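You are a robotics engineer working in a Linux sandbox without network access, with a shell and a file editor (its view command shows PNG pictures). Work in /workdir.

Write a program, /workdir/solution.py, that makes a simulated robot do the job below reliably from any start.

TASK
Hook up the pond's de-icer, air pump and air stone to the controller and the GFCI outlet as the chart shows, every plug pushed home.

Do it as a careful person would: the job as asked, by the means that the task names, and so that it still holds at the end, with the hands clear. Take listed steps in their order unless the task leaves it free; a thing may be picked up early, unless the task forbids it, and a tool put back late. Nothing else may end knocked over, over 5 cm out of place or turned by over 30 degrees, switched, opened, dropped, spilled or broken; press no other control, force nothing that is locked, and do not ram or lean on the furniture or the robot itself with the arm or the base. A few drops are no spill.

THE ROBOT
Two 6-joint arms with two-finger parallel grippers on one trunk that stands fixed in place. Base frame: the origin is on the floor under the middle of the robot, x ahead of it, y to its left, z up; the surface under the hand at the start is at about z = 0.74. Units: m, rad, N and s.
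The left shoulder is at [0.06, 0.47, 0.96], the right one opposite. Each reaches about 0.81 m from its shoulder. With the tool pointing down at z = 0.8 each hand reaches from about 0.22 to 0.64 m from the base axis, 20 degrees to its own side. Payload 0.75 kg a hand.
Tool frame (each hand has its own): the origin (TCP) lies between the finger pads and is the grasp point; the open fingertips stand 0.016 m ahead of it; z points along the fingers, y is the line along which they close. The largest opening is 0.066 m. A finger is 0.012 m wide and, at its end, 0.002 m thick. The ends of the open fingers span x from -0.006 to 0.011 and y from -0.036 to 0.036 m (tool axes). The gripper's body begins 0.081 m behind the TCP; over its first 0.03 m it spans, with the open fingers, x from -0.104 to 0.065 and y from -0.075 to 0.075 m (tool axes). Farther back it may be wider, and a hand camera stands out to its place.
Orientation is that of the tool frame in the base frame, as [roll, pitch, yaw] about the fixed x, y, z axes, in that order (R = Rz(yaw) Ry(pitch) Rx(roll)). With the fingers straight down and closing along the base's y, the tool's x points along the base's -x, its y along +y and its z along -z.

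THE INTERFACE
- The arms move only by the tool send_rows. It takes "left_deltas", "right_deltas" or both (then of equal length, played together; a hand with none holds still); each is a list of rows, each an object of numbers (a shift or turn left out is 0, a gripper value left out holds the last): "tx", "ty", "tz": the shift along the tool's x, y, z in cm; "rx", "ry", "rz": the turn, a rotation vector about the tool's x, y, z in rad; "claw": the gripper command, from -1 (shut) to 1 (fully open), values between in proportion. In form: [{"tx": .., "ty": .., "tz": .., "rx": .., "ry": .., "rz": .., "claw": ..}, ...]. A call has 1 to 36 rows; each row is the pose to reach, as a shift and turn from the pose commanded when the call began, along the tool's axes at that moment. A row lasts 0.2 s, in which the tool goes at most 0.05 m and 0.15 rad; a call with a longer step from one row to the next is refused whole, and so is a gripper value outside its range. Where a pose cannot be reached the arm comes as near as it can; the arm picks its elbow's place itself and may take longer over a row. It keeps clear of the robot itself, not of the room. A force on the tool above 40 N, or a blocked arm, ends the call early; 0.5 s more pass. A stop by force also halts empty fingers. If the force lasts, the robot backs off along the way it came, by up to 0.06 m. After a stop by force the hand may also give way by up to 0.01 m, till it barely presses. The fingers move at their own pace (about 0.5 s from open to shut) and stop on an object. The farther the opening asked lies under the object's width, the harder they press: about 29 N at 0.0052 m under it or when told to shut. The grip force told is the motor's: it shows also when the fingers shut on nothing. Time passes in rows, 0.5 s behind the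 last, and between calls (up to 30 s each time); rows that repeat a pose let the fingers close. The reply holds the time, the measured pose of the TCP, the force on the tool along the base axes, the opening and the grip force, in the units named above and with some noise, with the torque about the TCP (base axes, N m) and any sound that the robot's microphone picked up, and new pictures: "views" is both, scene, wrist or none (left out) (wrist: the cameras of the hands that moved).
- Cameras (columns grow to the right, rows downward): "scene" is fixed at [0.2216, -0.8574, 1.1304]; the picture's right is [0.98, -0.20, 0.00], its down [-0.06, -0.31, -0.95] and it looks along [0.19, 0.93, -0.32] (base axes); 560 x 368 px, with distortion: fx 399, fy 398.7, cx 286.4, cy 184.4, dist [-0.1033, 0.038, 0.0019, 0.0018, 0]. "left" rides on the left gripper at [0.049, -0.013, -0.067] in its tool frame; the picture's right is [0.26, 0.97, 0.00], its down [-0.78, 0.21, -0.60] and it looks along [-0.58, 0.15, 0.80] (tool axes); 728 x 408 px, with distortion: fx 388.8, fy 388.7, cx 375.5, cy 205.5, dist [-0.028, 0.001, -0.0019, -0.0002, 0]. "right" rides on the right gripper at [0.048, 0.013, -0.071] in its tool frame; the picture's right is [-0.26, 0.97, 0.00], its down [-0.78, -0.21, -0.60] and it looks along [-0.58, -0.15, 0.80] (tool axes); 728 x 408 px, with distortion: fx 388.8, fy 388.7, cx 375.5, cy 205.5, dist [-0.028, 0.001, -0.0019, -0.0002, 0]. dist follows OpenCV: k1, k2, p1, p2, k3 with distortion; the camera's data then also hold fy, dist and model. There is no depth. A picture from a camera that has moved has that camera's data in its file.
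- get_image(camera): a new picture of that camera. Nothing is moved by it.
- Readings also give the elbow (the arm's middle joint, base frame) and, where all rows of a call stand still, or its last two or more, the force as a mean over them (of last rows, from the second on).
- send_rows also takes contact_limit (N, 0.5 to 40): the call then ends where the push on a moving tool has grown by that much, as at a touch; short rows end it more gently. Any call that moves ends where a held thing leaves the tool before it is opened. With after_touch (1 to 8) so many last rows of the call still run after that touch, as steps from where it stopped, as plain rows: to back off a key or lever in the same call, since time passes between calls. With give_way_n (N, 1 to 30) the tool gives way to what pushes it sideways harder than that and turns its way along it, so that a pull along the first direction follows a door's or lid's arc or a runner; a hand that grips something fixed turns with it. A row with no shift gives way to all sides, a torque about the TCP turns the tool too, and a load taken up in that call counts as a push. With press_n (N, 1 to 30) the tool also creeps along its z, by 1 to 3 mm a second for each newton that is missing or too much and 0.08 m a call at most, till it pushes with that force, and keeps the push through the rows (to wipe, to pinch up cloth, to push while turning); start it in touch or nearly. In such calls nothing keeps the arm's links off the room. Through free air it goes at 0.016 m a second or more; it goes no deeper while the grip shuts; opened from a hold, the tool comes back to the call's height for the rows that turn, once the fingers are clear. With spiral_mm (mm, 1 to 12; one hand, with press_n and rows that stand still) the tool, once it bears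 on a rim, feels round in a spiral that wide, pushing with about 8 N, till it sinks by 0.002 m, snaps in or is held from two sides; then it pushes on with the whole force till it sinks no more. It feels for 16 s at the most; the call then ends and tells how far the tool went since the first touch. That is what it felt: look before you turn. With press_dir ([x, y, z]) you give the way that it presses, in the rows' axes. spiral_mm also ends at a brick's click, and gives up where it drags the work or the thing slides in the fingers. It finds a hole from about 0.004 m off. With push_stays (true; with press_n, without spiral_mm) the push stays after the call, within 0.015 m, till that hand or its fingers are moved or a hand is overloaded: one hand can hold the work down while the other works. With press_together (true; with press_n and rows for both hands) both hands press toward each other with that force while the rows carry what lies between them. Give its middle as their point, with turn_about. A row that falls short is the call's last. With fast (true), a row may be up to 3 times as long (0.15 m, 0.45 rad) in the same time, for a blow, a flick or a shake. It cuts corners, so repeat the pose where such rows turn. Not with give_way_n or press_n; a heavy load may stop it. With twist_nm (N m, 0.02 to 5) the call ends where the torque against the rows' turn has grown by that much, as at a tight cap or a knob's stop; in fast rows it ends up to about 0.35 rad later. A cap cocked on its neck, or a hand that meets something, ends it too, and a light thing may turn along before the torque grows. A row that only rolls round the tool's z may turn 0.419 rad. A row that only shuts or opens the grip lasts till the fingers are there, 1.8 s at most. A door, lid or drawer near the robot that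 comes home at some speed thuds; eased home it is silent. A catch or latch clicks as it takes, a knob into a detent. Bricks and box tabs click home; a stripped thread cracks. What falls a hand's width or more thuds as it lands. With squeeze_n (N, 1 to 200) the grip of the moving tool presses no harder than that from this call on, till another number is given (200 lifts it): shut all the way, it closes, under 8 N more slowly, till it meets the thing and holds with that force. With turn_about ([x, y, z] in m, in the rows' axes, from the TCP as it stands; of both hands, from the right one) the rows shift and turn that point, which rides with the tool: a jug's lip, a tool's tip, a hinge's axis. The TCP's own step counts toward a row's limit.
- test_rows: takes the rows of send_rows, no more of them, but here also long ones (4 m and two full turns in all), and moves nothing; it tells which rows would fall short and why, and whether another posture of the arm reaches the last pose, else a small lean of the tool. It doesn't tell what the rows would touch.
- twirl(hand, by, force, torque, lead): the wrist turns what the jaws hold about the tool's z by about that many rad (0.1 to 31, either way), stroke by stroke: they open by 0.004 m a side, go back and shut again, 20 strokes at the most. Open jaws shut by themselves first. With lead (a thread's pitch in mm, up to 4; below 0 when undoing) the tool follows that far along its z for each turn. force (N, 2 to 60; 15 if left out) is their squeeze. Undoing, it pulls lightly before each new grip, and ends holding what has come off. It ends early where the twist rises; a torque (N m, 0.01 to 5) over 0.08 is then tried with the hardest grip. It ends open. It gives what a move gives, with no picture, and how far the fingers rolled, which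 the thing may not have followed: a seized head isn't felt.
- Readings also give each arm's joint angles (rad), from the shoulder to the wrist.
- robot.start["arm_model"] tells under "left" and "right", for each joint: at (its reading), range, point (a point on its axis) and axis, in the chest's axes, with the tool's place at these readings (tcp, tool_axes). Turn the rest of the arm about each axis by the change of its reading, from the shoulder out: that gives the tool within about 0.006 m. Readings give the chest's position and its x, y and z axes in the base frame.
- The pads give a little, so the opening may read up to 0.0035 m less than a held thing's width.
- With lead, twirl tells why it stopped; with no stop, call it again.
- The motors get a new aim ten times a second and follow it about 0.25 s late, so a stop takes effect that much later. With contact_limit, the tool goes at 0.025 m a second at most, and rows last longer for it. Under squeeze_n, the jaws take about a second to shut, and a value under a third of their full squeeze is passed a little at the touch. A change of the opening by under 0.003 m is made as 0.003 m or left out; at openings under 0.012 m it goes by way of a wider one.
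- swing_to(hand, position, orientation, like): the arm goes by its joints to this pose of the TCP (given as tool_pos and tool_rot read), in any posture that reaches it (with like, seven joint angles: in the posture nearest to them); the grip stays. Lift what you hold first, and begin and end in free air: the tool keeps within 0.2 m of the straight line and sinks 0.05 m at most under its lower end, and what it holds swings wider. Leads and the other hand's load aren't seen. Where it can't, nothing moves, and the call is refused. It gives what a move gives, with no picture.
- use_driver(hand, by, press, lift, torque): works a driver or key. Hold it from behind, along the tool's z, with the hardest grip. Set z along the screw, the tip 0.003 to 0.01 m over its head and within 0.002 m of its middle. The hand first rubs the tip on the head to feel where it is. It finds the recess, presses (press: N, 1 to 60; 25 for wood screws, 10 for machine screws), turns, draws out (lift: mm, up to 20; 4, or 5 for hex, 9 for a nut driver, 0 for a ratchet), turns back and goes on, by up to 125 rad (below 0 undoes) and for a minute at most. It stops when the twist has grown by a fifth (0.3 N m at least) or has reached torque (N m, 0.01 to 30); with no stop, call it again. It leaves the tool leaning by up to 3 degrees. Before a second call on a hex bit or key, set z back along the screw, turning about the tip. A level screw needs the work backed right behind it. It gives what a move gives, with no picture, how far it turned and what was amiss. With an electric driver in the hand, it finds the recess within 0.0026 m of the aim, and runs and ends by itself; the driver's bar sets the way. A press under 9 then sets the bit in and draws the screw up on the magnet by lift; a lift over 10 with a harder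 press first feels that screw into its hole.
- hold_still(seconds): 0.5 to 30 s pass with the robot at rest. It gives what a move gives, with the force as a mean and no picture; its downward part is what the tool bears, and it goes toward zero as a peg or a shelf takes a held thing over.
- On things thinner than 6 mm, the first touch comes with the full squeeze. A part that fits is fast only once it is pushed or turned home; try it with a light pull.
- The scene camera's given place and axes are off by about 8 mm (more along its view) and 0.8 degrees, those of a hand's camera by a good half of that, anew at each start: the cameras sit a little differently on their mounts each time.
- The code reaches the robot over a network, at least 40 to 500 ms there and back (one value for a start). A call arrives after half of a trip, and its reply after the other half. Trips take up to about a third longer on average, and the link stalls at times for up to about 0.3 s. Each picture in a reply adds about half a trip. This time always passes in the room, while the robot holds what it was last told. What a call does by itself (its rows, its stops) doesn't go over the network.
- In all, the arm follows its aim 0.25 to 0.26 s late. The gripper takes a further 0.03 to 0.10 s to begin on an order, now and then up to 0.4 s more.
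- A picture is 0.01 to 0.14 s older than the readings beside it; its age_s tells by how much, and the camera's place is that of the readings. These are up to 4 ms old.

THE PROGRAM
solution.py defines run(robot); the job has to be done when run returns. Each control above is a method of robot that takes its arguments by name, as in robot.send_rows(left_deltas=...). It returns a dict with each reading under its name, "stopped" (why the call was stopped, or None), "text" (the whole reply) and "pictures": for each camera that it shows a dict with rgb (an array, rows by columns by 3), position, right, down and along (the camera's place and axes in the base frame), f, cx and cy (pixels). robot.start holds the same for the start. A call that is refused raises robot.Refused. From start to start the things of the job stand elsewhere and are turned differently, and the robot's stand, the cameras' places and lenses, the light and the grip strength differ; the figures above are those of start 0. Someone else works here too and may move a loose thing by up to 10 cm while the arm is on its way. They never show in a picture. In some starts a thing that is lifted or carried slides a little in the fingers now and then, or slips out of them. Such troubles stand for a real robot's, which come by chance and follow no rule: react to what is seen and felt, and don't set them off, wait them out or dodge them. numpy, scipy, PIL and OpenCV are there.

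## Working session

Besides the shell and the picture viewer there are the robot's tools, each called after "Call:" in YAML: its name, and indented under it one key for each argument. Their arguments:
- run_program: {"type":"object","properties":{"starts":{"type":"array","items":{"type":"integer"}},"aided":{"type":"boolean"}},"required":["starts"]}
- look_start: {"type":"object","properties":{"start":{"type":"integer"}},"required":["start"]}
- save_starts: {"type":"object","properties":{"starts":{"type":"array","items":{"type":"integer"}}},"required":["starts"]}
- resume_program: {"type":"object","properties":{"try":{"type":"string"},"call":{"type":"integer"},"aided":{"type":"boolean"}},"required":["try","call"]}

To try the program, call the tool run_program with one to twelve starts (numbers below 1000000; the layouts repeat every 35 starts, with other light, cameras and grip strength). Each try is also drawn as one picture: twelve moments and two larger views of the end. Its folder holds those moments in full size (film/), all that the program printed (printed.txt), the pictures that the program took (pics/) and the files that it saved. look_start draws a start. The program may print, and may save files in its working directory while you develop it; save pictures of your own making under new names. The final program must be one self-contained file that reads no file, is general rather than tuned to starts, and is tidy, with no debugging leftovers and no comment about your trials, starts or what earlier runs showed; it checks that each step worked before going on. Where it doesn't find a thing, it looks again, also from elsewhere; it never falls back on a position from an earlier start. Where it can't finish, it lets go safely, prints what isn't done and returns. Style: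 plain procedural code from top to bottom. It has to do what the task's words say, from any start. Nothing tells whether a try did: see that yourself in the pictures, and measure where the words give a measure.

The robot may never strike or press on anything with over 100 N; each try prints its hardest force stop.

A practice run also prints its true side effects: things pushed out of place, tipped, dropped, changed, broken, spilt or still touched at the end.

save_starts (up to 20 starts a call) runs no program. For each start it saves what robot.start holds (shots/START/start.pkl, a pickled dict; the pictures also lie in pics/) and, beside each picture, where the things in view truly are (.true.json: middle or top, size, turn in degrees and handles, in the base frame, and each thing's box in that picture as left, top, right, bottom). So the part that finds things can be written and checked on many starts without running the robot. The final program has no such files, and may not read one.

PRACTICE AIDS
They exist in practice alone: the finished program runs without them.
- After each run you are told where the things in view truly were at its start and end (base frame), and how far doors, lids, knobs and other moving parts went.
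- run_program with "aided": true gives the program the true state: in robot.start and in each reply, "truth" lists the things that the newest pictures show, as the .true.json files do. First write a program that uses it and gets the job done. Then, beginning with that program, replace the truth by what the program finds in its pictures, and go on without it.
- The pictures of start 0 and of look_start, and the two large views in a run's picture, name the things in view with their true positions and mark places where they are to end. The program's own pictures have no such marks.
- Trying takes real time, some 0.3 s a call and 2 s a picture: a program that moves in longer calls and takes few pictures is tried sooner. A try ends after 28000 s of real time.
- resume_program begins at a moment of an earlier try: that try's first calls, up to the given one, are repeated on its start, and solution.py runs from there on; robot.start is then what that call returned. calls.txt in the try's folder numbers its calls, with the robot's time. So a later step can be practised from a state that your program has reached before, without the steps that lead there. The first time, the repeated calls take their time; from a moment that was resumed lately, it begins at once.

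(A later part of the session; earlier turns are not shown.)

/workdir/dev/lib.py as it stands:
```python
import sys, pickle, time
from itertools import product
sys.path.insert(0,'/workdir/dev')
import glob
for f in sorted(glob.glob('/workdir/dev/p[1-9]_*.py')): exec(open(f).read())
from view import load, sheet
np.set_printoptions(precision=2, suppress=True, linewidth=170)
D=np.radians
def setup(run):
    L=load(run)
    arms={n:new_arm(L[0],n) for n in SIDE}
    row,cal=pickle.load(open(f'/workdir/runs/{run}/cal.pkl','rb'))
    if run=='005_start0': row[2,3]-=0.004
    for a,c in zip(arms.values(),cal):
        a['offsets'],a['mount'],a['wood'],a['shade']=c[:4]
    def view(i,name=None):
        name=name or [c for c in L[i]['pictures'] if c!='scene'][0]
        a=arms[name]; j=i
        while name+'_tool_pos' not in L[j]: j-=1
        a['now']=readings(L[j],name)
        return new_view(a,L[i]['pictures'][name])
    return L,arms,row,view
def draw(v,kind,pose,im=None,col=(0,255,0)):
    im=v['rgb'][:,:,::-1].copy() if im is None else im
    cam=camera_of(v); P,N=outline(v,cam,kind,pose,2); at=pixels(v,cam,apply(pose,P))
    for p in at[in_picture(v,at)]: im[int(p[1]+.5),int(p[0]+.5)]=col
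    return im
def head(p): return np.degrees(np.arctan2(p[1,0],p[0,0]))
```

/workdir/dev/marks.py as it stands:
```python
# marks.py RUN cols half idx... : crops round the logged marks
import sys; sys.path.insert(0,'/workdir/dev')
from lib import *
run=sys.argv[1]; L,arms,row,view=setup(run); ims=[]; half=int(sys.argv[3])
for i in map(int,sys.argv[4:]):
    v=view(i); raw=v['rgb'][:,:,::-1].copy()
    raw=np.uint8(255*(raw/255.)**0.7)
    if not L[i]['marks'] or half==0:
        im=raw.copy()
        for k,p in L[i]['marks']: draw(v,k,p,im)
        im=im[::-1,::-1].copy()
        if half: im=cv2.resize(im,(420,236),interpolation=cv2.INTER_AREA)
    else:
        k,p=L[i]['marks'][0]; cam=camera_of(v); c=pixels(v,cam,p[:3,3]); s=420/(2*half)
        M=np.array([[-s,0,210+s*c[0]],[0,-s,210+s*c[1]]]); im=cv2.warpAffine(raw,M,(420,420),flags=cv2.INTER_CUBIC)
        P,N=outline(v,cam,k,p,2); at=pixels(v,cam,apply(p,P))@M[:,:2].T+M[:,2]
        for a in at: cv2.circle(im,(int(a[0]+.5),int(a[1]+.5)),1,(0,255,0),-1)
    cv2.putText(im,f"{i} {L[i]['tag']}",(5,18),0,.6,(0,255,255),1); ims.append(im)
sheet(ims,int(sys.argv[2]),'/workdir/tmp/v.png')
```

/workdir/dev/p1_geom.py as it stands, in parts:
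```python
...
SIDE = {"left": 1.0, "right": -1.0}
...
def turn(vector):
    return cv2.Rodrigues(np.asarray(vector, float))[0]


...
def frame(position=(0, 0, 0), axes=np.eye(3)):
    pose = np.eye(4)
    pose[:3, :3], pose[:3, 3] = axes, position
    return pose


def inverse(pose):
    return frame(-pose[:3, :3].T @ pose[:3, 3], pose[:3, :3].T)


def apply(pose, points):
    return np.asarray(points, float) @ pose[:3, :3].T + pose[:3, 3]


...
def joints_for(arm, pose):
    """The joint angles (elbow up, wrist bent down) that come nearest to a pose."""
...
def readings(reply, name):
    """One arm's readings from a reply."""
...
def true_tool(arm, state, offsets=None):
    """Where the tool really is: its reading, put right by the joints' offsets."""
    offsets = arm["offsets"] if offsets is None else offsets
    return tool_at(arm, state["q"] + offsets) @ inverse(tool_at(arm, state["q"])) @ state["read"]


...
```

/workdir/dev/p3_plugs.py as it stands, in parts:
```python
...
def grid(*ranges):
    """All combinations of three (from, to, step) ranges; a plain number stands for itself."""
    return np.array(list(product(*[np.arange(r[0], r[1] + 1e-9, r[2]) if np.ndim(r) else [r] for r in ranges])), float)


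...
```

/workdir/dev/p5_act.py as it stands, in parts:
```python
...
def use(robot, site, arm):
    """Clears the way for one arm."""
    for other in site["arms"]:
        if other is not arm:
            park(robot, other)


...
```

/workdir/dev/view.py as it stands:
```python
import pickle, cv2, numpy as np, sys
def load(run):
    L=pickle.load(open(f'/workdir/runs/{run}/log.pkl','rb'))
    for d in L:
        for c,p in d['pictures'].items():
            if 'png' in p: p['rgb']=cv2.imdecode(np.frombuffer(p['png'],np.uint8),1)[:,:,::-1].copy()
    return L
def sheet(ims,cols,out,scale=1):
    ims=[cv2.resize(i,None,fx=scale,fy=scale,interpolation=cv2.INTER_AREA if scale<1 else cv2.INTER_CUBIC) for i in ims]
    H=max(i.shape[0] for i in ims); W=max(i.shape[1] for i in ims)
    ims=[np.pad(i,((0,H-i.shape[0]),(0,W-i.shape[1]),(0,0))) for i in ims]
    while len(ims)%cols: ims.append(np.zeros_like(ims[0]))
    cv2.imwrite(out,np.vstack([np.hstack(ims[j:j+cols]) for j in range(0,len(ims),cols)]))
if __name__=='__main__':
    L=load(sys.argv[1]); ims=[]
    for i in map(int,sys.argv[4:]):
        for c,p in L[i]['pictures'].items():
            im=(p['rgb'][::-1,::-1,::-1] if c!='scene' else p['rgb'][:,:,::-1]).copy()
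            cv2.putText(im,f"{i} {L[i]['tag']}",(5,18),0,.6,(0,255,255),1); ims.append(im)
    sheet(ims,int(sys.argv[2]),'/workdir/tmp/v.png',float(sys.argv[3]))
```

View /workdir/tmp/v.png

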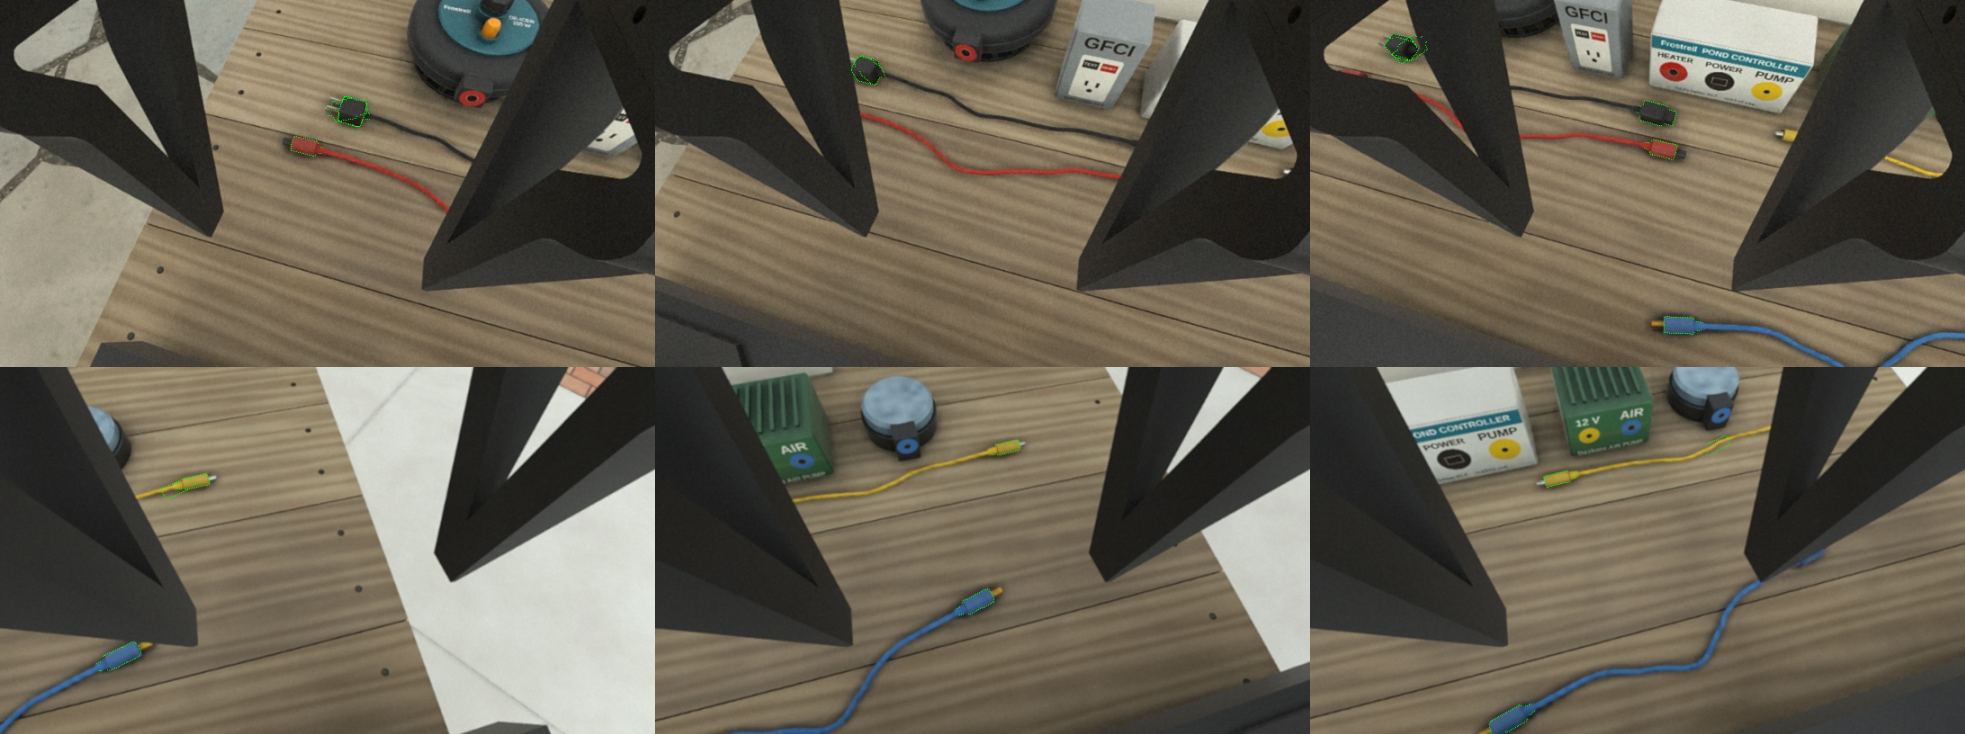

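```bash
cd /workdir && sed -i 's/^    v=view(i); raw/    while not L[i]["pictures"]: i-=1\n    v=view(i); raw/' dev/marks.py && OMP_NUM_THREADS=1 python3 dev/marks.py 009_start0 3 70 89 91 108 110 309 311 320 322 301; cp tmp/v.png tmp/v1.png; OMP_NUM_THREADS=1 python3 dev/marks.py 009_start0 2 0 89 94 96 301 
```

```text
(no output)
```

View /workdir/tmp/v1.png

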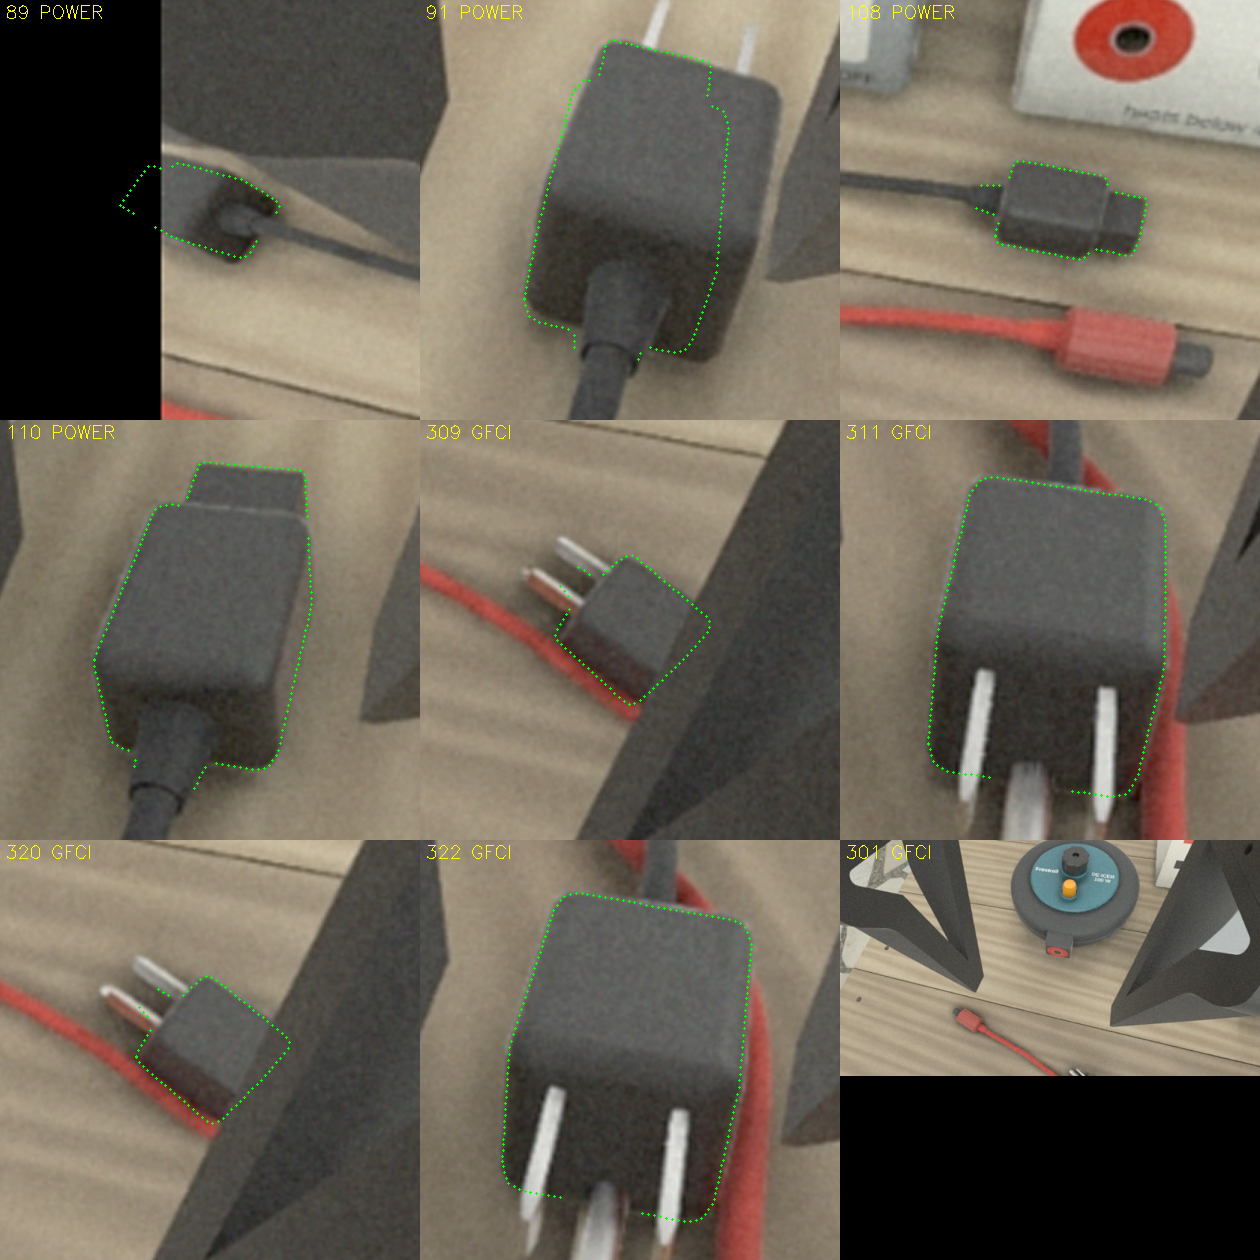

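View /workdir/tmp/v.png

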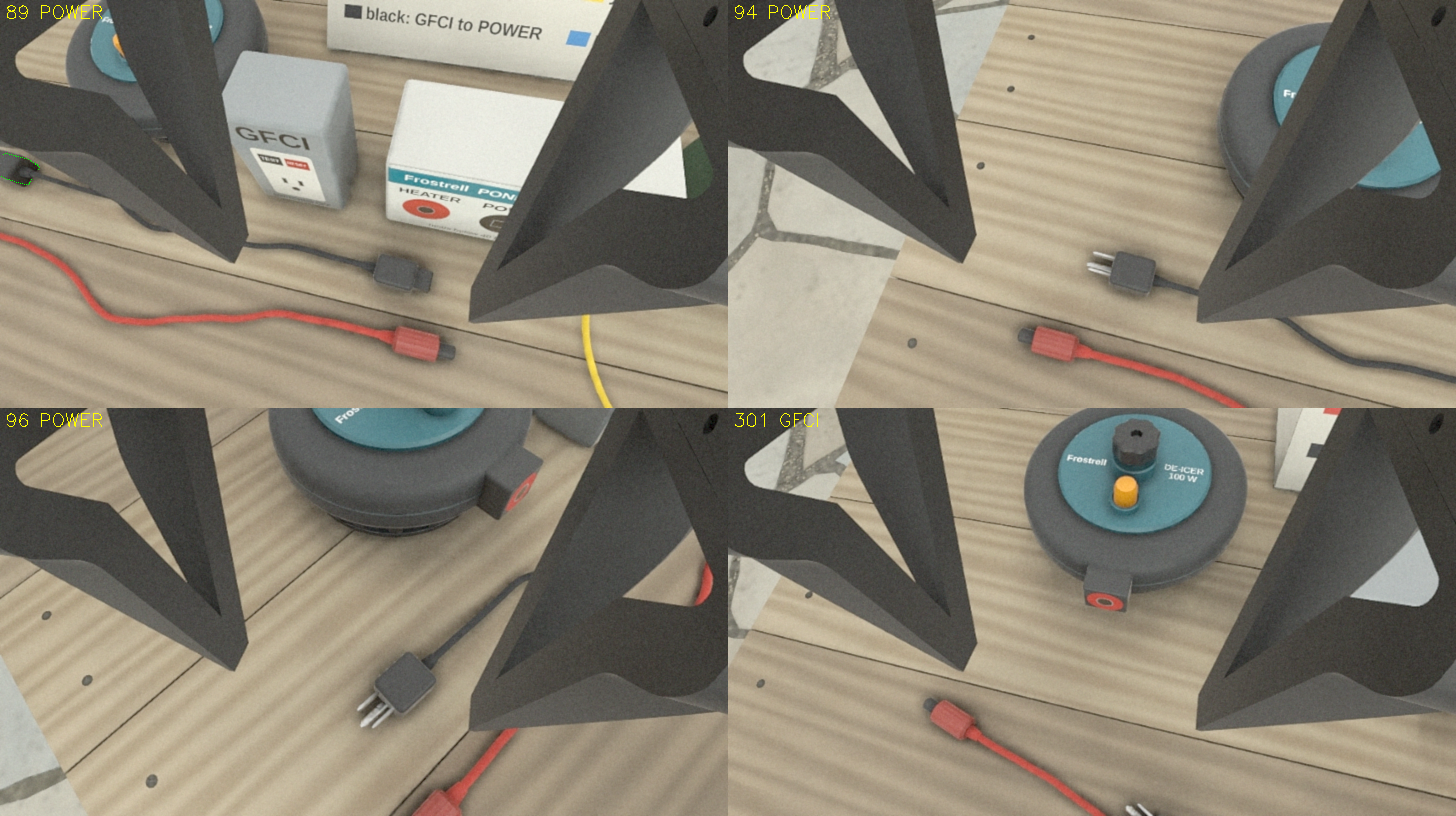

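```bash
cd /workdir && cat > dev/trace.py <<'EOF'
# trace.py RUN from to : commanded vs measured joints and TCP
import sys; sys.path.insert(0,'/workdir/dev')
from lib import *
np.set_printoptions(precision=1, suppress=True, linewidth=200, formatter={'float':lambda x:f'{x:6.1f}'})
def trace(run):
    L,arms,row,view=setup(run); aim={n:readings(L[0],n)['read'] for n in SIDE}; out={}
    for i,d in enumerate(L):
        if d['call']!='send_rows': continue
        for n in SIDE:
            rows=d['args'].get(n+'_deltas')
            if not rows: continue
            r=rows[-1]; s=readings(d,n)
            short=bool(d['stopped']) or any('out of reach' in k for k in d)
            cmd=aim[n]@frame(np.array([r['tx'],r['ty'],r['tz']])/100,turn([r['rx'],r['ry'],r['rz']]))
            aim[n]=s['read'] if short else cmd
            out[i]=dict(n=n,qc=joints_for(arms[n],cmd),qm=joints_for(arms[n],s['read']),tool=true_tool(arms[n],s),f=s['force'],rows=len(rows),w=s['width'],t=d['time_s'])
    return L,arms,row,out
if __name__=='__main__':
    L,arms,row,out=trace(sys.argv[1]); prev=None
    for a,b in zip(sys.argv[2::2],sys.argv[3::2]):
        print()
        for i in range(int(a),int(b)+1):
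            if i not in out: continue
            o=out[i]
            if prev: print(i,o['rows'],'tcp',apply(inverse(row),o['tool'][:3,3])*1e3,'dqm',np.clip((o['qm']-prev['qm'])*1e3,-99,99),'lag',(o['qc']-o['qm'])*1e3,'F',o['f'])
            prev=o
EOF
OMP_NUM_THREADS=1 python3 dev/trace.py 009_start0 55 69 118 134 182 198 250 265 270 282
```

```text
56 3 tcp [ -81.5  -58.3   61.1] dqm [  -0.1   37.2   -7.1  -16.6  -30.7   18.5] lag [  -4.0    3.4   -4.1    0.4   -6.0   -1.2] F [  -2.7   -4.9    0.8]
58 6 tcp [ -40.3  -56.1   55.3] dqm [ -66.1   99.0  -99.0   84.8   96.0  -99.0] lag [  -5.1    6.0   -4.4   -0.9   -1.2   -2.0] F [  -2.2   -2.1    0.4]
59 3 tcp [ -33.2  -58.7   53.7] dqm [ -10.9   14.2  -22.8   -1.1    9.2  -11.4] lag [  -0.8    4.5   -2.2   -8.6   -2.8    2.7] F [  -5.1   -7.3    1.0]
60 3 tcp [ -31.3  -56.7   55.0] dqm [   0.4    9.0  -22.1   -0.9   12.3    0.4] lag [   0.8    1.9    6.4   -1.9  -10.0   -0.2] F [  -4.4   -5.2    1.3]
61 3 tcp [ -30.6  -56.4   54.5] dqm [  -2.7    3.7   -6.0    8.8    1.5  -14.3] lag [  -1.7    0.9   10.2   -6.1  -20.0    6.4] F [  -4.5   -4.8    1.2]
62 3 tcp [ -30.3  -57.3   53.0] dqm [  -0.4   -1.9   10.3   -5.3  -11.4    6.4] lag [  -1.1  -17.7   17.8  -11.2  -12.6    8.2] F [   4.5    6.1   -1.4]
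63 3 tcp [ -30.4  -58.1   52.8] dqm [  -0.6    0.1   -0.3    0.1    3.8    0.6] lag [   1.2    2.7   -2.3   -6.5   -3.0    4.2] F [  -4.4   -4.9    0.2]
64 3 tcp [ -29.6  -56.6   55.1] dqm [   2.2    0.0   -6.6   -6.1    2.3    8.5] lag [   1.3    1.8   -1.7   -0.6   -1.7   -5.2] F [  -4.4   -6.6    0.7]
65 3 tcp [ -30.0  -56.2   54.9] dqm [  -0.5    0.0    0.3    5.6   -1.1  -12.1] lag [  -3.8    1.5    8.8    2.1   -0.7   -2.1] F [  -0.8   -0.8    0.6]
66 3 tcp [ -29.9  -56.5   56.4] dqm [  -0.5    0.7   -7.9    2.3   12.3    1.3] lag [  -4.4    0.8   15.0   -0.5  -10.6    1.3] F [   0.3    0.8    0.4]
67 2 tcp [ -27.9  -56.5   54.2] dqm [  -3.0    6.5   -4.4    1.2   -6.6   -5.4] lag [  -4.3    0.1    9.6   -0.8   -9.9   -0.7] F [  -0.7   -1.3    2.0]
68 2 tcp [ -26.2  -56.4   54.6] dqm [  -2.2    2.1   -4.9    0.4   -0.4   -3.1] lag [  -4.9    3.6    3.3    0.9   -4.7   -2.5] F [  -5.7   -7.0    0.7]
69 2 tcp [ -25.6  -56.7   54.0] dqm [  -0.6    3.2   -4.5   -0.9    2.9   -0.2] lag [  -6.7    5.2   -1.9    3.6   -3.3   -6.4] F [  -6.8   -7.6    1.1]

118 3 tcp [ -78.7    0.2   53.8] dqm [  62.6  -99.0   99.0  -99.0   58.0   25.4] lag [   0.7    5.7   -2.7   -4.3   -9.1    4.3] F [  -3.0    4.3    1.8]
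120 5 tcp [ -42.1    1.2   47.6] dqm [ -55.8   94.4  -99.0   27.9   61.7  -80.7] lag [   0.5   14.6  -19.7    3.5    7.0   -1.3] F [  -4.8    4.4    1.5]
121 3 tcp [ -37.5   -1.5   45.8] dqm [  -4.4   28.2  -51.0    8.7   27.8  -12.4] lag [  -0.7    5.7   -6.4   -0.8   -1.8    0.7] F [  -5.7    6.2    1.1]
122 3 tcp [ -32.5   -1.5   48.9] dqm [  -5.1    2.6  -14.3   -4.3    2.9   -3.2] lag [  -1.0  -16.3    5.1   -4.4  -12.1   -0.7] F [  -2.6    3.0   -0.3]
123 3 tcp [ -32.9   -1.2   47.7] dqm [  -0.2   -1.5    7.2    0.1   -7.4   -5.6] lag [  -3.8    6.5    9.5    4.5   -2.3   -0.9] F [   0.1   -1.2    1.2]
124 3 tcp [ -31.0    0.2   45.3] dqm [  -5.5   11.7  -16.4    7.2   12.1   -5.6] lag [  -1.1   -1.8    7.8    0.1   -3.7    4.8] F [  -6.1    6.7    0.6]
125 3 tcp [ -33.0    2.0   41.6] dqm [   2.8   -1.6   16.7   -9.2   -9.3   10.9] lag [   2.8  -28.4   15.0   -1.0   -5.4    0.8] F [   7.5   -7.6   -2.4]
126 3 tcp [ -33.3    0.7   46.8] dqm [   0.1   -8.3   -2.7    7.2    6.9   -9.1] lag [   0.3  -26.8   -3.2    2.7   -1.9    0.4] F [   1.9   -2.6   -3.5]
127 3 tcp [ -31.8   -0.2   47.8] dqm [   0.4   -0.9    0.3   -6.1   -7.5    1.8] lag [  -0.4   -4.3   -7.7    1.1   -3.0    3.8] F [  -2.0    1.2   -0.6]
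128 2 tcp [ -31.4   -1.3   49.6] dqm [  -2.3    2.0  -12.1   11.6    9.9   -0.9] lag [  -2.4    1.1   -9.7   -0.8    2.1   -2.4] F [  -4.7    4.9   -0.7]
129 2 tcp [ -28.5   -1.7   52.9] dqm [  -2.4    6.0  -23.3   -0.1   18.0   -6.2] lag [ -12.5   -4.7    9.8   -4.2  -16.5    3.0] F [  -8.5    7.8    1.4]
130 2 tcp [ -28.6   -2.9   52.3] dqm [   1.2    4.4   -6.7    1.2    2.9   -0.9] lag [ -17.6   -0.8    0.1   -3.6  -12.4   -2.4] F [ -11.3    9.3    2.7]
131 2 tcp [ -28.4   -3.3   51.8] dqm [  -0.1    5.6   -9.8    2.0    7.5   -2.1] lag [ -29.3   -7.8    9.2   -9.5  -21.8    0.1] F [  -9.9    5.6    3.6]
132 2 tcp [ -28.4   -3.4   51.8] dqm [   0.1    0.3   -0.7    0.0    0.4    0.0] lag [ -41.6   -8.4    7.1  -13.1  -23.3   -0.3] F [ -12.6    5.2    2.7]
133 2 tcp [ -28.4   -3.5   51.8] dqm [  -0.4    1.3   -3.0    2.1    2.7   -1.8] lag [ -53.2  -10.6    8.3  -18.9  -27.5    1.5] F [ -14.7    6.8    2.0]
134 4 tcp [ -28.5   -5.2   55.1] dqm [   0.1   -0.5  -11.5    7.7   11.0   -5.3] lag [   0.2  -13.8   10.8   -3.6  -11.0    7.1] F [  -5.6    5.1   -0.9]

182 1 tcp [ -79.1   53.8   57.5] dqm [  30.7  -99.0   99.0  -99.0  -99.0   99.0] lag [  -1.6    6.6    4.7    1.6   -0.3   -4.8] F [   0.2   -0.3    1.4]
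184 6 tcp [ -43.7   57.8   46.8] dqm [ -64.3   92.2  -99.0   64.0   62.5  -99.0] lag [   0.6    9.3   -8.2    1.3    0.7    2.8] F [  -4.7    6.0    0.8]
185 3 tcp [ -37.8   53.8   47.7] dqm [  -2.2   13.4  -27.5   -1.7    1.5   -3.4] lag [  -0.8    6.7   -5.0   -4.4   -2.2    8.2] F [  -4.5    4.5    1.1]
186 3 tcp [ -34.2   54.3   48.3] dqm [  -6.6    5.0  -12.8    6.0    5.3   -3.1] lag [   0.0    5.2   -1.2   -2.4   -2.5    6.2] F [  -3.6    4.3    2.3]
187 3 tcp [ -31.7   53.4   47.2] dqm [  -2.2    9.3  -13.8    1.6    3.7   -6.2] lag [   0.2   -1.5    8.1   -9.9   -6.3    7.3] F [  -4.1    5.4    0.7]
188 3 tcp [ -33.4   56.0   44.3] dqm [   0.2   -0.9   12.9   -7.0   -6.1    3.5] lag [   2.4  -27.3   18.6   -6.1   -8.4    5.6] F [   5.3   -5.5   -3.1]
189 3 tcp [ -33.5   55.5   48.0] dqm [  -0.3   -7.0   -1.0    5.9    6.0   -1.8] lag [   1.9  -26.0    2.0   -2.0   -4.7    3.2] F [   1.8   -1.2   -3.4]
190 3 tcp [ -32.4   54.8   48.9] dqm [   0.2   -1.5    1.3   -5.7   -6.7   -0.3] lag [   2.8   -3.1   -1.9   -3.2   -6.1    3.0] F [  -2.4    2.7    0.0]
191 3 tcp [ -32.4   54.1   50.7] dqm [   0.2   -0.7   -6.5    6.0    8.8    0.5] lag [   1.8    0.4    0.7    0.6   -4.5    2.3] F [  -4.7    4.6   -0.5]
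192 3 tcp [ -32.7   54.7   48.1] dqm [  -0.9    0.9    9.0   -2.0  -13.7   -5.1] lag [   1.9    3.0    8.2   -4.9   -1.3    6.6] F [   1.6   -1.8    0.0]
193 3 tcp [ -31.3   54.1   50.2] dqm [   0.3    3.2  -14.7   -0.6   16.7    2.1] lag [  -1.0    5.5   -3.3    2.8   -0.5    4.0] F [  -5.3    4.9    0.5]
194 2 tcp [ -29.5   52.3   50.5] dqm [   0.1    5.9  -12.5    0.9    4.0   -0.4] lag [  -3.1    2.6    3.1    3.4   -2.3    0.7] F [  -5.5    5.4    0.8]
195 2 tcp [ -28.8   52.4   49.7] dqm [  -1.3    2.9   -2.7    0.2   -0.6   -1.3] lag [  -4.4    3.4   -1.7    5.0    1.1   -2.6] F [  -5.1    4.9    1.6]
196 2 tcp [ -28.9   51.6   49.9] dqm [  -1.5    2.9   -9.0   13.9    8.7   -8.9] lag [ -14.5    1.3    1.8  -11.2   -7.7    4.3] F [  -8.1    4.5    1.0]
197 2 tcp [ -28.9   51.5   49.9] dqm [   0.7    1.2   -2.2   -1.2    2.9    1.1] lag [ -25.2   -1.3    3.0  -13.5  -12.4    3.8] F [  -9.4    4.5    1.3]
198 2 tcp [ -28.9   51.4   49.9] dqm [   0.2    0.3   -0.7   -0.3    0.6   -1.6] lag [ -35.9   -2.5    1.5  -16.4  -14.3    5.3] F [  -9.8    3.2    1.2]

250 5 tcp [ -86.4 -199.8   59.7] dqm [  -8.6  -99.0   99.0   -2.9  -99.0   63.4] lag [ -26.9   -5.1    5.2  -11.2   -1.5   -2.9] F [   1.0    0.8    2.1]
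252 6 tcp [ -46.6 -199.3   51.7] dqm [ -61.9   91.2  -99.0   43.7   35.4  -99.0] lag [ -27.9   -4.3  -16.5   -4.5   12.2  -10.9] F [  -4.8   -3.9    1.4]
253 3 tcp [ -39.7 -200.1   54.2] dqm [ -10.7    7.3  -24.7    8.1   14.2  -18.1] lag [ -23.8   -3.0  -14.7   -7.4   11.2   -7.3] F [  -3.9   -4.4    1.0]
254 3 tcp [ -37.5 -198.3   52.0] dqm [   0.2   13.6  -18.4    1.0    8.4   -3.5] lag [ -23.1   -9.3   -6.2  -10.4    6.0   -8.0] F [  -4.1   -3.1    0.7]
255 3 tcp [ -36.8 -199.0   52.0] dqm [  -2.7    0.1   -0.7    3.8    0.3   -8.4] lag [ -24.7  -31.8    5.8  -11.8   -2.3   -5.5] F [   0.8    2.4   -1.5]
256 3 tcp [ -36.2 -199.4   52.5] dqm [   0.0   -1.1    1.7   -7.0   -2.7    5.4] lag [ -25.0  -33.2    8.1  -12.1   -2.2   -7.0] F [   4.0    4.4   -2.0]
257 3 tcp [ -36.9 -198.7   52.1] dqm [  -0.8   -0.3    0.9   10.6   -2.4  -10.4] lag [ -24.7  -34.3   -2.3  -11.8    3.6   -3.3] F [   0.8    1.2   -2.5]
258 3 tcp [ -35.6 -199.0   53.1] dqm [  -0.2   -0.0   -2.8   -7.4    1.9    0.9] lag [ -21.6  -35.4   -5.3  -16.1    7.0    5.0] F [   0.8    0.6   -2.4]
259 3 tcp [ -35.8 -199.5   53.4] dqm [   0.3   -1.2    1.0   -1.7    2.2   11.9] lag [ -21.1  -35.3    9.1   -8.1    3.3   -2.7] F [   2.9    1.7   -2.6]
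260 3 tcp [ -36.1 -199.1   52.4] dqm [  -0.1   -0.1    4.7    0.3   -9.6    0.7] lag [ -22.1  -24.0    0.4   -5.0    8.1  -12.7] F [   4.5    3.8   -0.3]
261 3 tcp [ -36.8 -198.7   52.8] dqm [  -0.4   -0.2   -3.1   10.2    6.3  -11.5] lag [ -26.4  -11.4  -17.5  -10.4   18.4  -12.8] F [  -2.7   -2.4   -0.8]
262 2 tcp [ -33.0 -202.0   53.9] dqm [  -8.8    0.1   -4.2   -1.4    2.9   -5.4] lag [ -25.3  -14.2  -12.4  -12.8   12.7   -5.2] F [  -4.6   -2.9    0.1]
263 2 tcp [ -31.9 -200.7   55.7] dqm [   0.3    2.0  -11.8    4.7   11.3   -2.3] lag [ -30.9   -8.5  -15.8  -13.3    7.0  -12.8] F [  -7.4   -4.9    2.0]
264 2 tcp [ -31.9 -200.5   55.7] dqm [  -0.4    0.7   -1.8    3.3    1.6   -5.1] lag [ -32.0   -6.9  -18.3  -15.3    7.0  -10.4] F [  -8.0   -6.2    0.6]
265 2 tcp [ -31.8 -200.4   55.7] dqm [   0.1    1.1   -2.3    0.5    2.6   -3.4] lag [ -41.1   -9.0  -18.4  -18.6    2.7   -7.0] F [ -10.2   -5.0    1.0]

271 6 tcp [ -45.7 -199.3   54.7] dqm [  18.6  -23.1   47.0   -1.8  -15.6   24.0] lag [ -23.4   -5.4  -12.2  -11.4    7.8   -2.0] F [  -4.3   -3.9    0.8]
272 3 tcp [ -41.7 -198.9   53.4] dqm [  -5.0   11.4  -16.9    2.8    4.0   -7.9] lag [ -24.3   -1.9  -17.0  -11.0   11.4   -1.1] F [  -4.0   -3.8    0.8]
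273 3 tcp [ -36.7 -198.7   52.1] dqm [  -6.1   15.8  -26.3    5.0   15.0  -11.8] lag [ -23.4   -8.1   -7.3  -12.5    4.4    3.9] F [  -4.1   -3.9    0.6]
274 3 tcp [ -36.8 -199.0   52.0] dqm [  -0.4   -1.1    2.8   -0.7   -2.9    4.4] lag [ -24.9  -29.2    5.7  -13.4   -2.6   -0.3] F [   2.8    3.0   -0.8]
275 3 tcp [ -34.8 -197.3   52.9] dqm [  -0.7    0.2   -1.9   -1.3  -10.2   -1.8] lag [ -25.7  -30.5   -6.6  -10.6    8.3   -3.2] F [   2.2    3.3   -2.4]
276 3 tcp [ -36.4 -200.3   52.5] dqm [  -1.5   -0.1   -1.1    3.6   18.3   -1.5] lag [ -25.1  -31.6    7.0  -11.6    4.4   -4.3] F [   1.6    2.5   -1.6]
277 3 tcp [ -36.1 -199.8   51.9] dqm [  -0.0   -0.6    4.7   -2.7  -11.3   -5.0] lag [ -20.4  -32.1    5.7  -13.6    0.5   -0.4] F [   5.3    4.5   -2.6]
278 3 tcp [ -35.6 -199.4   53.7] dqm [   0.4   -1.3   -4.8    0.9    7.3   10.2] lag [ -20.2  -26.8   -6.2   -9.1    0.9   -5.2] F [   0.5    0.1   -1.3]
279 3 tcp [ -34.7 -197.0   54.1] dqm [  -0.2    0.8   -2.2    6.2   -9.5  -18.4] lag [ -20.9  -12.8   12.0  -16.5   -0.8    2.9] F [   1.5    1.3    1.5]
280 3 tcp [ -32.8 -199.7   53.3] dqm [  -5.4    3.6   -4.8   -0.5    6.8   -0.3] lag [ -22.0   -9.4   -4.3  -17.5    7.0    7.1] F [  -4.7   -4.8    1.1]
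281 2 tcp [ -31.7 -200.1   52.2] dqm [  -2.0    3.9   -3.2   -0.2   -0.7    0.3] lag [ -22.5   -9.6   -8.4  -15.4   10.5    2.3] F [  -4.7   -4.1    0.7]
282 2 tcp [ -30.6 -200.1   52.6] dqm [  -1.7    1.3   -4.1    1.7    1.8   -5.3] lag [ -22.4   -8.7   -8.7  -15.9   10.3    4.9] F [  -4.1   -4.1    0.9]
```

```bash
cd /workdir && cat > dev/trace2.py <<'EOF'
import sys; sys.path.insert(0,'/workdir/dev')
from lib import *
np.set_printoptions(precision=1, suppress=True, linewidth=200, formatter={'float':lambda x:f'{x:6.1f}'})
L,arms,row,view=setup(sys.argv[1]); aim={n:readings(L[0],n)['read'] for n in SIDE}; last={}
want=set()
for a,b in zip(sys.argv[2::2],sys.argv[3::2]): want|=set(range(int(a),int(b)+1))
for i,d in enumerate(L):
    if d['call']!='send_rows': continue
    for n in SIDE:
        rows=d['args'].get(n+'_deltas')
        if not rows: continue
        s=readings(d,n); short=bool(d['stopped']) or any('out of reach' in k for k in d)
        cmds=[aim[n]@frame(np.array([r['tx'],r['ty'],r['tz']])/100,turn([r['rx'],r['ry'],r['rz']])) for r in rows]
        qm=joints_for(arms[n],s['read'])
        if i in want:
            print(i,'t',d['time_s'],'aim0',(joints_for(arms[n],aim[n])-last[n])*1e3)
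            for c in cmds[-4:]: print('       row',(joints_for(arms[n],c)-last[n])*1e3)
            print('       got',(qm-last[n])*1e3, ' joints read', (s['q']-qm)*1e3)
        aim[n]=s['read'] if short else cmds[-1]; last[n]=qm
EOF
OMP_NUM_THREADS=1 python3 dev/trace2.py 009_start0 121 129 186 193
```

```text
121 t 234.1 aim0 [   0.5   14.6  -19.7    3.5    7.0   -1.3]
       row [  -3.1   23.9  -50.5    4.9   23.0  -10.9]
       row [  -5.1   33.9  -57.5    7.9   26.0  -11.7]
       row [  -5.1   33.9  -57.5    7.9   26.0  -11.7]
       got [  -4.4   28.2  -51.0    8.7   27.8  -12.4]  joints read [   1.0    1.4   -2.1   -0.3    1.2   -1.1]
122 t 235.6 aim0 [  -0.7    5.7   -6.4   -0.8   -1.8    0.7]
       row [  -4.0   -5.2   -2.2   -6.3   -6.8   -3.1]
       row [  -6.0  -13.7   -9.2   -8.7   -9.2   -3.9]
       row [  -6.0  -13.7   -9.2   -8.7   -9.2   -3.9]
       got [  -5.1    2.6  -14.3   -4.3    2.9   -3.2]  joints read [  -1.0   -0.3    0.3    0.0   -1.7   -0.9]
123 t 237.1 aim0 [  -1.0  -16.3    5.1   -4.4  -12.1   -0.7]
       row [  -2.0   -5.0   12.8    1.6   -9.4   -5.7]
       row [  -4.0    5.0   16.7    4.6   -9.6   -6.5]
       row [  -4.0    5.0   16.7    4.6   -9.6   -6.5]
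       got [  -0.2   -1.5    7.2    0.1   -7.4   -5.6]  joints read [  -0.8    0.2    0.1    1.9    0.6   -2.3]
124 t 238.6 aim0 [  -3.8    6.5    9.5    4.5   -2.3   -0.9]
       row [  -4.6   -0.1   -1.6    4.4    5.3   -0.3]
       row [  -6.6    9.9   -8.6    7.3    8.3   -0.8]
       row [  -6.6    9.9   -8.6    7.3    8.3   -0.8]
       got [  -5.5   11.7  -16.4    7.2   12.1   -5.6]  joints read [  -0.3    2.5   -2.5   -0.3    2.5   -0.7]
125 t 240.0 aim0 [  -1.1   -1.8    7.8    0.1   -3.7    4.8]
       row [   3.6  -20.0   24.7   -7.2  -11.7   10.9]
       row [   5.6  -30.0   31.7  -10.2  -14.7   11.7]
       row [   5.6  -30.0   31.7  -10.2  -14.7   11.7]
       got [   2.8   -1.6   16.7   -9.2   -9.3   10.9]  joints read [  -0.1    2.1   -3.2    1.9    2.8   -0.6]
126 t 241.5 aim0 [   2.8  -28.4   15.0   -1.0   -5.4    0.8]
       row [   0.7  -25.1    1.1    6.9    2.0   -7.9]
       row [   0.3  -35.1   -5.9    9.9    5.0   -8.7]
       row [   0.3  -35.1   -5.9    9.9    5.0   -8.7]
       got [   0.1   -8.3   -2.7    7.2    6.9   -9.1]  joints read [  -0.2    1.4   -0.6    1.6    1.0   -2.5]
127 t 242.9 aim0 [   0.3  -26.8   -3.2    2.7   -1.9    0.4]
       row [   0.5  -15.2   -0.4   -2.7   -7.4    4.8]
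       row [   0.0   -5.2   -7.4   -5.0  -10.4    5.6]
       row [   0.0   -5.2   -7.4   -5.0  -10.4    5.6]
       got [   0.4   -0.9    0.3   -6.1   -7.5    1.8]  joints read [  -0.6    0.3   -0.9    0.7    1.4   -2.3]
128 t 244.2 aim0 [  -0.4   -4.3   -7.7    1.1   -3.0    3.8]
       row [  -4.7    3.1  -21.8   10.8   12.1   -3.4]
       row [  -4.7    3.1  -21.8   10.8   12.1   -3.4]
       got [  -2.3    2.0  -12.1   11.6    9.9   -0.9]  joints read [  -0.3   -1.7    0.2    1.1    0.5   -1.4]
129 t 245.4 aim0 [  -2.4    1.1   -9.7   -0.8    2.1   -2.4]
       row [ -14.9    1.3  -13.5   -4.3    1.5   -3.2]
       row [ -14.9    1.3  -13.5   -4.3    1.5   -3.2]
       got [  -2.4    6.0  -23.3   -0.1   18.0   -6.2]  joints read [   1.1   -0.7    2.5    0.2   -1.6   -0.2]
186 t 336.6 aim0 [  -0.8    6.7   -5.0   -4.4   -2.2    8.2]
       row [  -4.5    0.2   -7.0    1.1   -0.2    3.9]
       row [  -6.5   10.2  -14.0    3.6    2.8    3.1]
       row [  -6.5   10.2  -14.0    3.6    2.8    3.1]
       got [  -6.6    5.0  -12.8    6.0    5.3   -3.1]  joints read [   0.6    0.0   -0.6   -0.1    0.1   -0.6]
187 t 338.0 aim0 [   0.0    5.2   -1.2   -2.4   -2.5    6.2]
       row [   0.0   -2.2    1.3   -6.8   -4.2    1.8]
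       row [  -2.0    7.8   -5.7   -8.2   -2.6    1.0]
       row [  -2.0    7.8   -5.7   -8.2   -2.6    1.0]
       got [  -2.2    9.3  -13.8    1.6    3.7   -6.2]  joints read [  -1.3   -0.3    1.3    0.2   -1.6   -0.4]
188 t 339.5 aim0 [   0.2   -1.5    8.1   -9.9   -6.3    7.3]
       row [   2.3  -18.2   24.4  -10.1  -11.6    9.2]
       row [   2.6  -28.2   31.4  -13.1  -14.5    9.1]
       row [   2.6  -28.2   31.4  -13.1  -14.5    9.1]
       got [   0.2   -0.9   12.9   -7.0   -6.1    3.5]  joints read [  -1.5    0.6    0.4    0.2   -0.5   -0.9]
189 t 341.0 aim0 [   2.4  -27.3   18.6   -6.1   -8.4    5.6]
       row [   1.9  -23.0    8.0    0.8   -1.7    2.2]
       row [   1.7  -33.0    1.0    3.8    1.3    1.4]
       row [   1.7  -33.0    1.0    3.8    1.3    1.4]
       got [  -0.3   -7.0   -1.0    5.9    6.0   -1.8]  joints read [   0.8   -1.4    1.3    1.3   -1.5   -1.1]
190 t 342.4 aim0 [   1.9  -26.0    2.0   -2.0   -4.7    3.2]
       row [   2.4  -14.7    6.4   -7.0  -10.0    3.4]
       row [   3.0   -4.7   -0.6   -8.9  -12.8    2.6]
       row [   3.0   -4.7   -0.6   -8.9  -12.8    2.6]
       got [   0.2   -1.5    1.3   -5.7   -6.7   -0.3]  joints read [  -1.4    0.2   -2.0    2.1    1.2   -1.7]
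191 t 343.9 aim0 [   2.8   -3.1   -1.9   -3.2   -6.1    3.0]
       row [   2.0  -10.3    1.2    3.6    1.3    3.5]
       row [   2.0   -0.3   -5.8    6.6    4.3    2.9]
       row [   2.0   -0.3   -5.8    6.6    4.3    2.9]
       got [   0.2   -0.7   -6.5    6.0    8.8    0.5]  joints read [   0.4    0.9   -2.5    1.1    1.3   -2.3]
192 t 345.3 aim0 [   1.8    0.4    0.7    0.6   -4.5    2.3]
       row [   1.6   -6.1   10.2   -4.6  -12.0    2.3]
       row [   1.0    3.9   17.2   -6.8  -15.0    1.5]
       row [   1.0    3.9   17.2   -6.8  -15.0    1.5]
       got [  -0.9    0.9    9.0   -2.0  -13.7   -5.1]  joints read [  -0.8   -0.0   -0.5    0.1    1.1    0.8]
193 t 346.8 aim0 [   1.9    3.0    8.2   -4.9   -1.3    6.6]
       row [   0.6    5.8   -4.9   -1.3    7.5    6.4]
       row [  -0.7    8.6  -18.1    2.3   16.2    6.1]
       row [  -0.7    8.6  -18.1    2.3   16.2    6.1]
       got [   0.3    3.2  -14.7   -0.6   16.7    2.1]  joints read [   0.9    0.8   -1.8    0.6    0.4    0.7]
```

```bash
cd /workdir && cat > dev/fric.py <<'EOF'
import sys; sys.path.insert(0,'/workdir/dev')
from lib import *
import matplotlib; matplotlib.use('Agg'); import matplotlib.pyplot as plt
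L,arms,row,view=setup(sys.argv[1]); aim={n:readings(L[0],n)['read'] for n in SIDE}; last={n:readings(L[0],n)['q'] for n in SIDE}
R=[]; bad={n:False for n in SIDE}
for i,d in enumerate(L):
    if d['call']!='send_rows': continue
    for n in SIDE:
        rows=d['args'].get(n+'_deltas')
        if not rows: continue
        s=readings(d,n); short=bool(d['stopped']) or any('out of reach' in k for k in d)
        cmds=[aim[n]@frame(np.array([r['tx'],r['ty'],r['tz']])/100,turn([r['rx'],r['ry'],r['rz']])) for r in rows]
        if short: bad[n]=not d['stopped']
        p=apply(inverse(row),true_tool(arms[n],s)[:3,3])
        free=p[2]>0.025 and (p[0]<-0.0305 or p[2]>0.08)
        if free and not bad[n] and not short: R.append((i,n,s['q']-last[n],joints_for(arms[n],cmds[-1])-s['q'],s['q'],s['q']-joints_for(arms[n],s['read'])))
        aim[n]=s['read'] if short else cmds[-1]; last[n]=s['q']
f,ax=plt.subplots(2,3,figsize=(15,8))
for j in range(6):
    a=ax.flat[j]
    for n,c in (('left','r'),('right','b')):
        x=np.array([r[2][j] for r in R if r[1]==n])*1e3; y=np.array([r[3][j] for r in R if r[1]==n])*1e3
        a.plot(np.arcsinh(x/5),y,c+'.')
    a.set_title(f'j{j}'); a.grid(); a.set_xticks(np.arcsinh(np.array([-500,-50,-10,0,10,50,500])/5)); a.set_xticklabels([-500,-50,-10,0,10,50,500])
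plt.tight_layout(); plt.savefig('/workdir/tmp/v.png',dpi=80)
print(np.std([r[5] for r in R],axis=0)*1e3,np.mean([r[5] for r in R],axis=0)*1e3)
EOF
OMP_NUM_THREADS=1 python3 dev/fric.py 009_start0
```

```text
Traceback (most recent call last):
  File "/workdir/dev/fric.py", line 3, in <module>
    import matplotlib; matplotlib.use('Agg'); import matplotlib.pyplot as plt
    ^^^^^^^^^^^^^^^^^
ModuleNotFoundError: No module named 'matplotlib'
```

View /workdir/tmp/v.png

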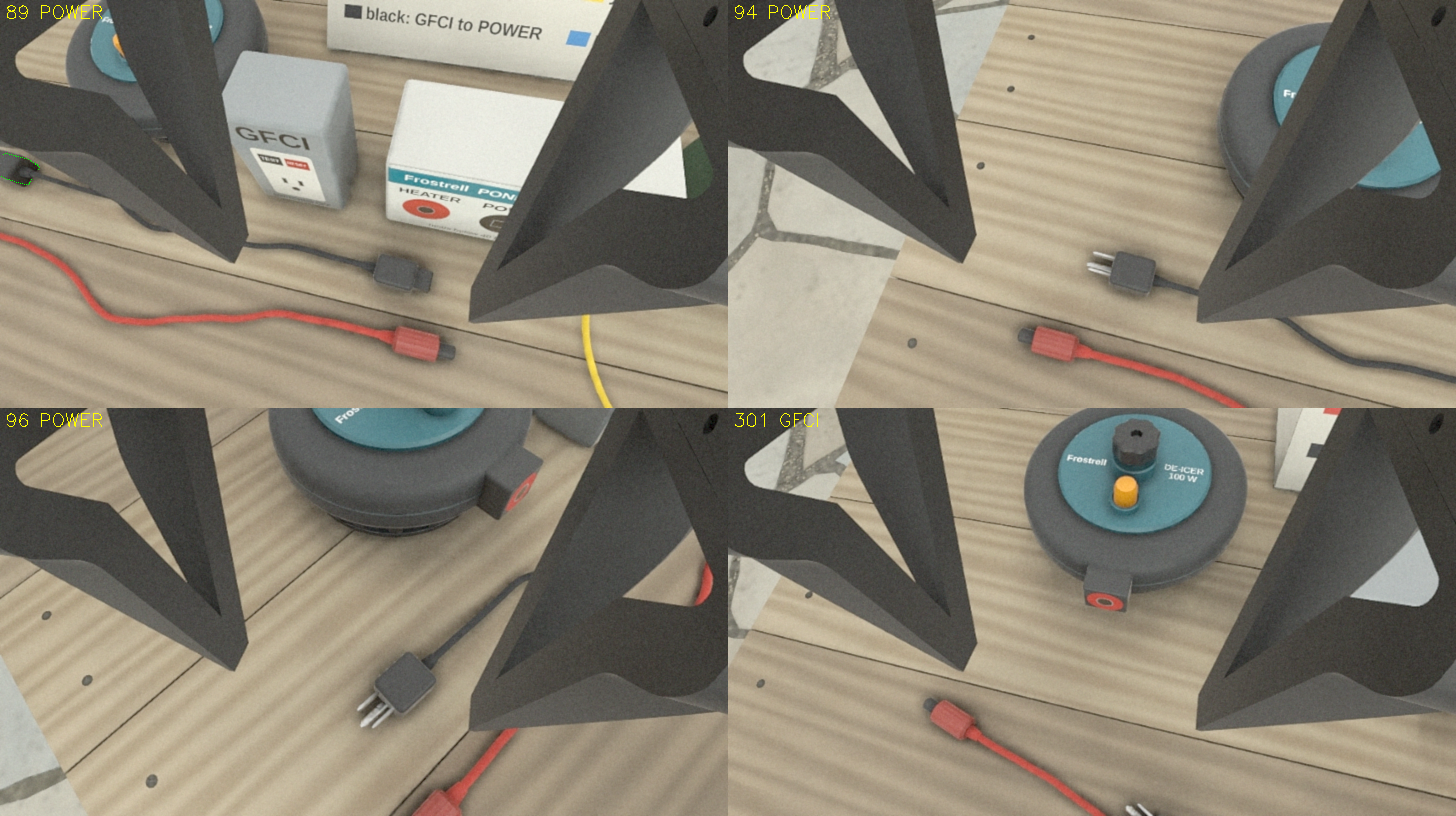

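```bash
cd /workdir && python3 - <<'EOF'
s=open('dev/fric.py').read()
s=s.replace("import matplotlib; matplotlib.use('Agg'); import matplotlib.pyplot as plt\n","")
a=s.index("f,ax=plt"); b=s.index("print(np.std")
s=s[:a]+'''ims=[]
for j in range(6):
    im=np.full((360,480,3),255,np.uint8)
    X=lambda x:int(240+40*np.arcsinh(x/5)); Y=lambda y:int(180-5*y)
    for x in (-500,-50,-10,0,10,50,500): cv2.line(im,(X(x),0),(X(x),360),(200,200,200)); cv2.putText(im,str(x),(X(x),355),0,.4,0)
    for y in range(-30,31,10): cv2.line(im,(0,Y(y)),(480,Y(y)),(200,200,200)); cv2.putText(im,str(y),(0,Y(y)),0,.4,0)
    for r in R: cv2.circle(im,(X(r[2][j]*1e3),Y(r[3][j]*1e3)),2,(0,0,255) if r[1]=='left' else (255,0,0),-1)
    cv2.putText(im,f'j{j}',(40,20),0,.6,0); ims.append(im)
sheet(ims,3,'/workdir/tmp/v.png')
'''+s[b:]
open('dev/fric.py','w').write(s)
EOF
OMP_NUM_THREADS=1 python3 dev/fric.py 009_start0
```

```text
[0.73 0.78 1.07 1.59 1.22 1.54] [-0.01  0.52 -0.34  0.29 -0.04 -0.92]
```

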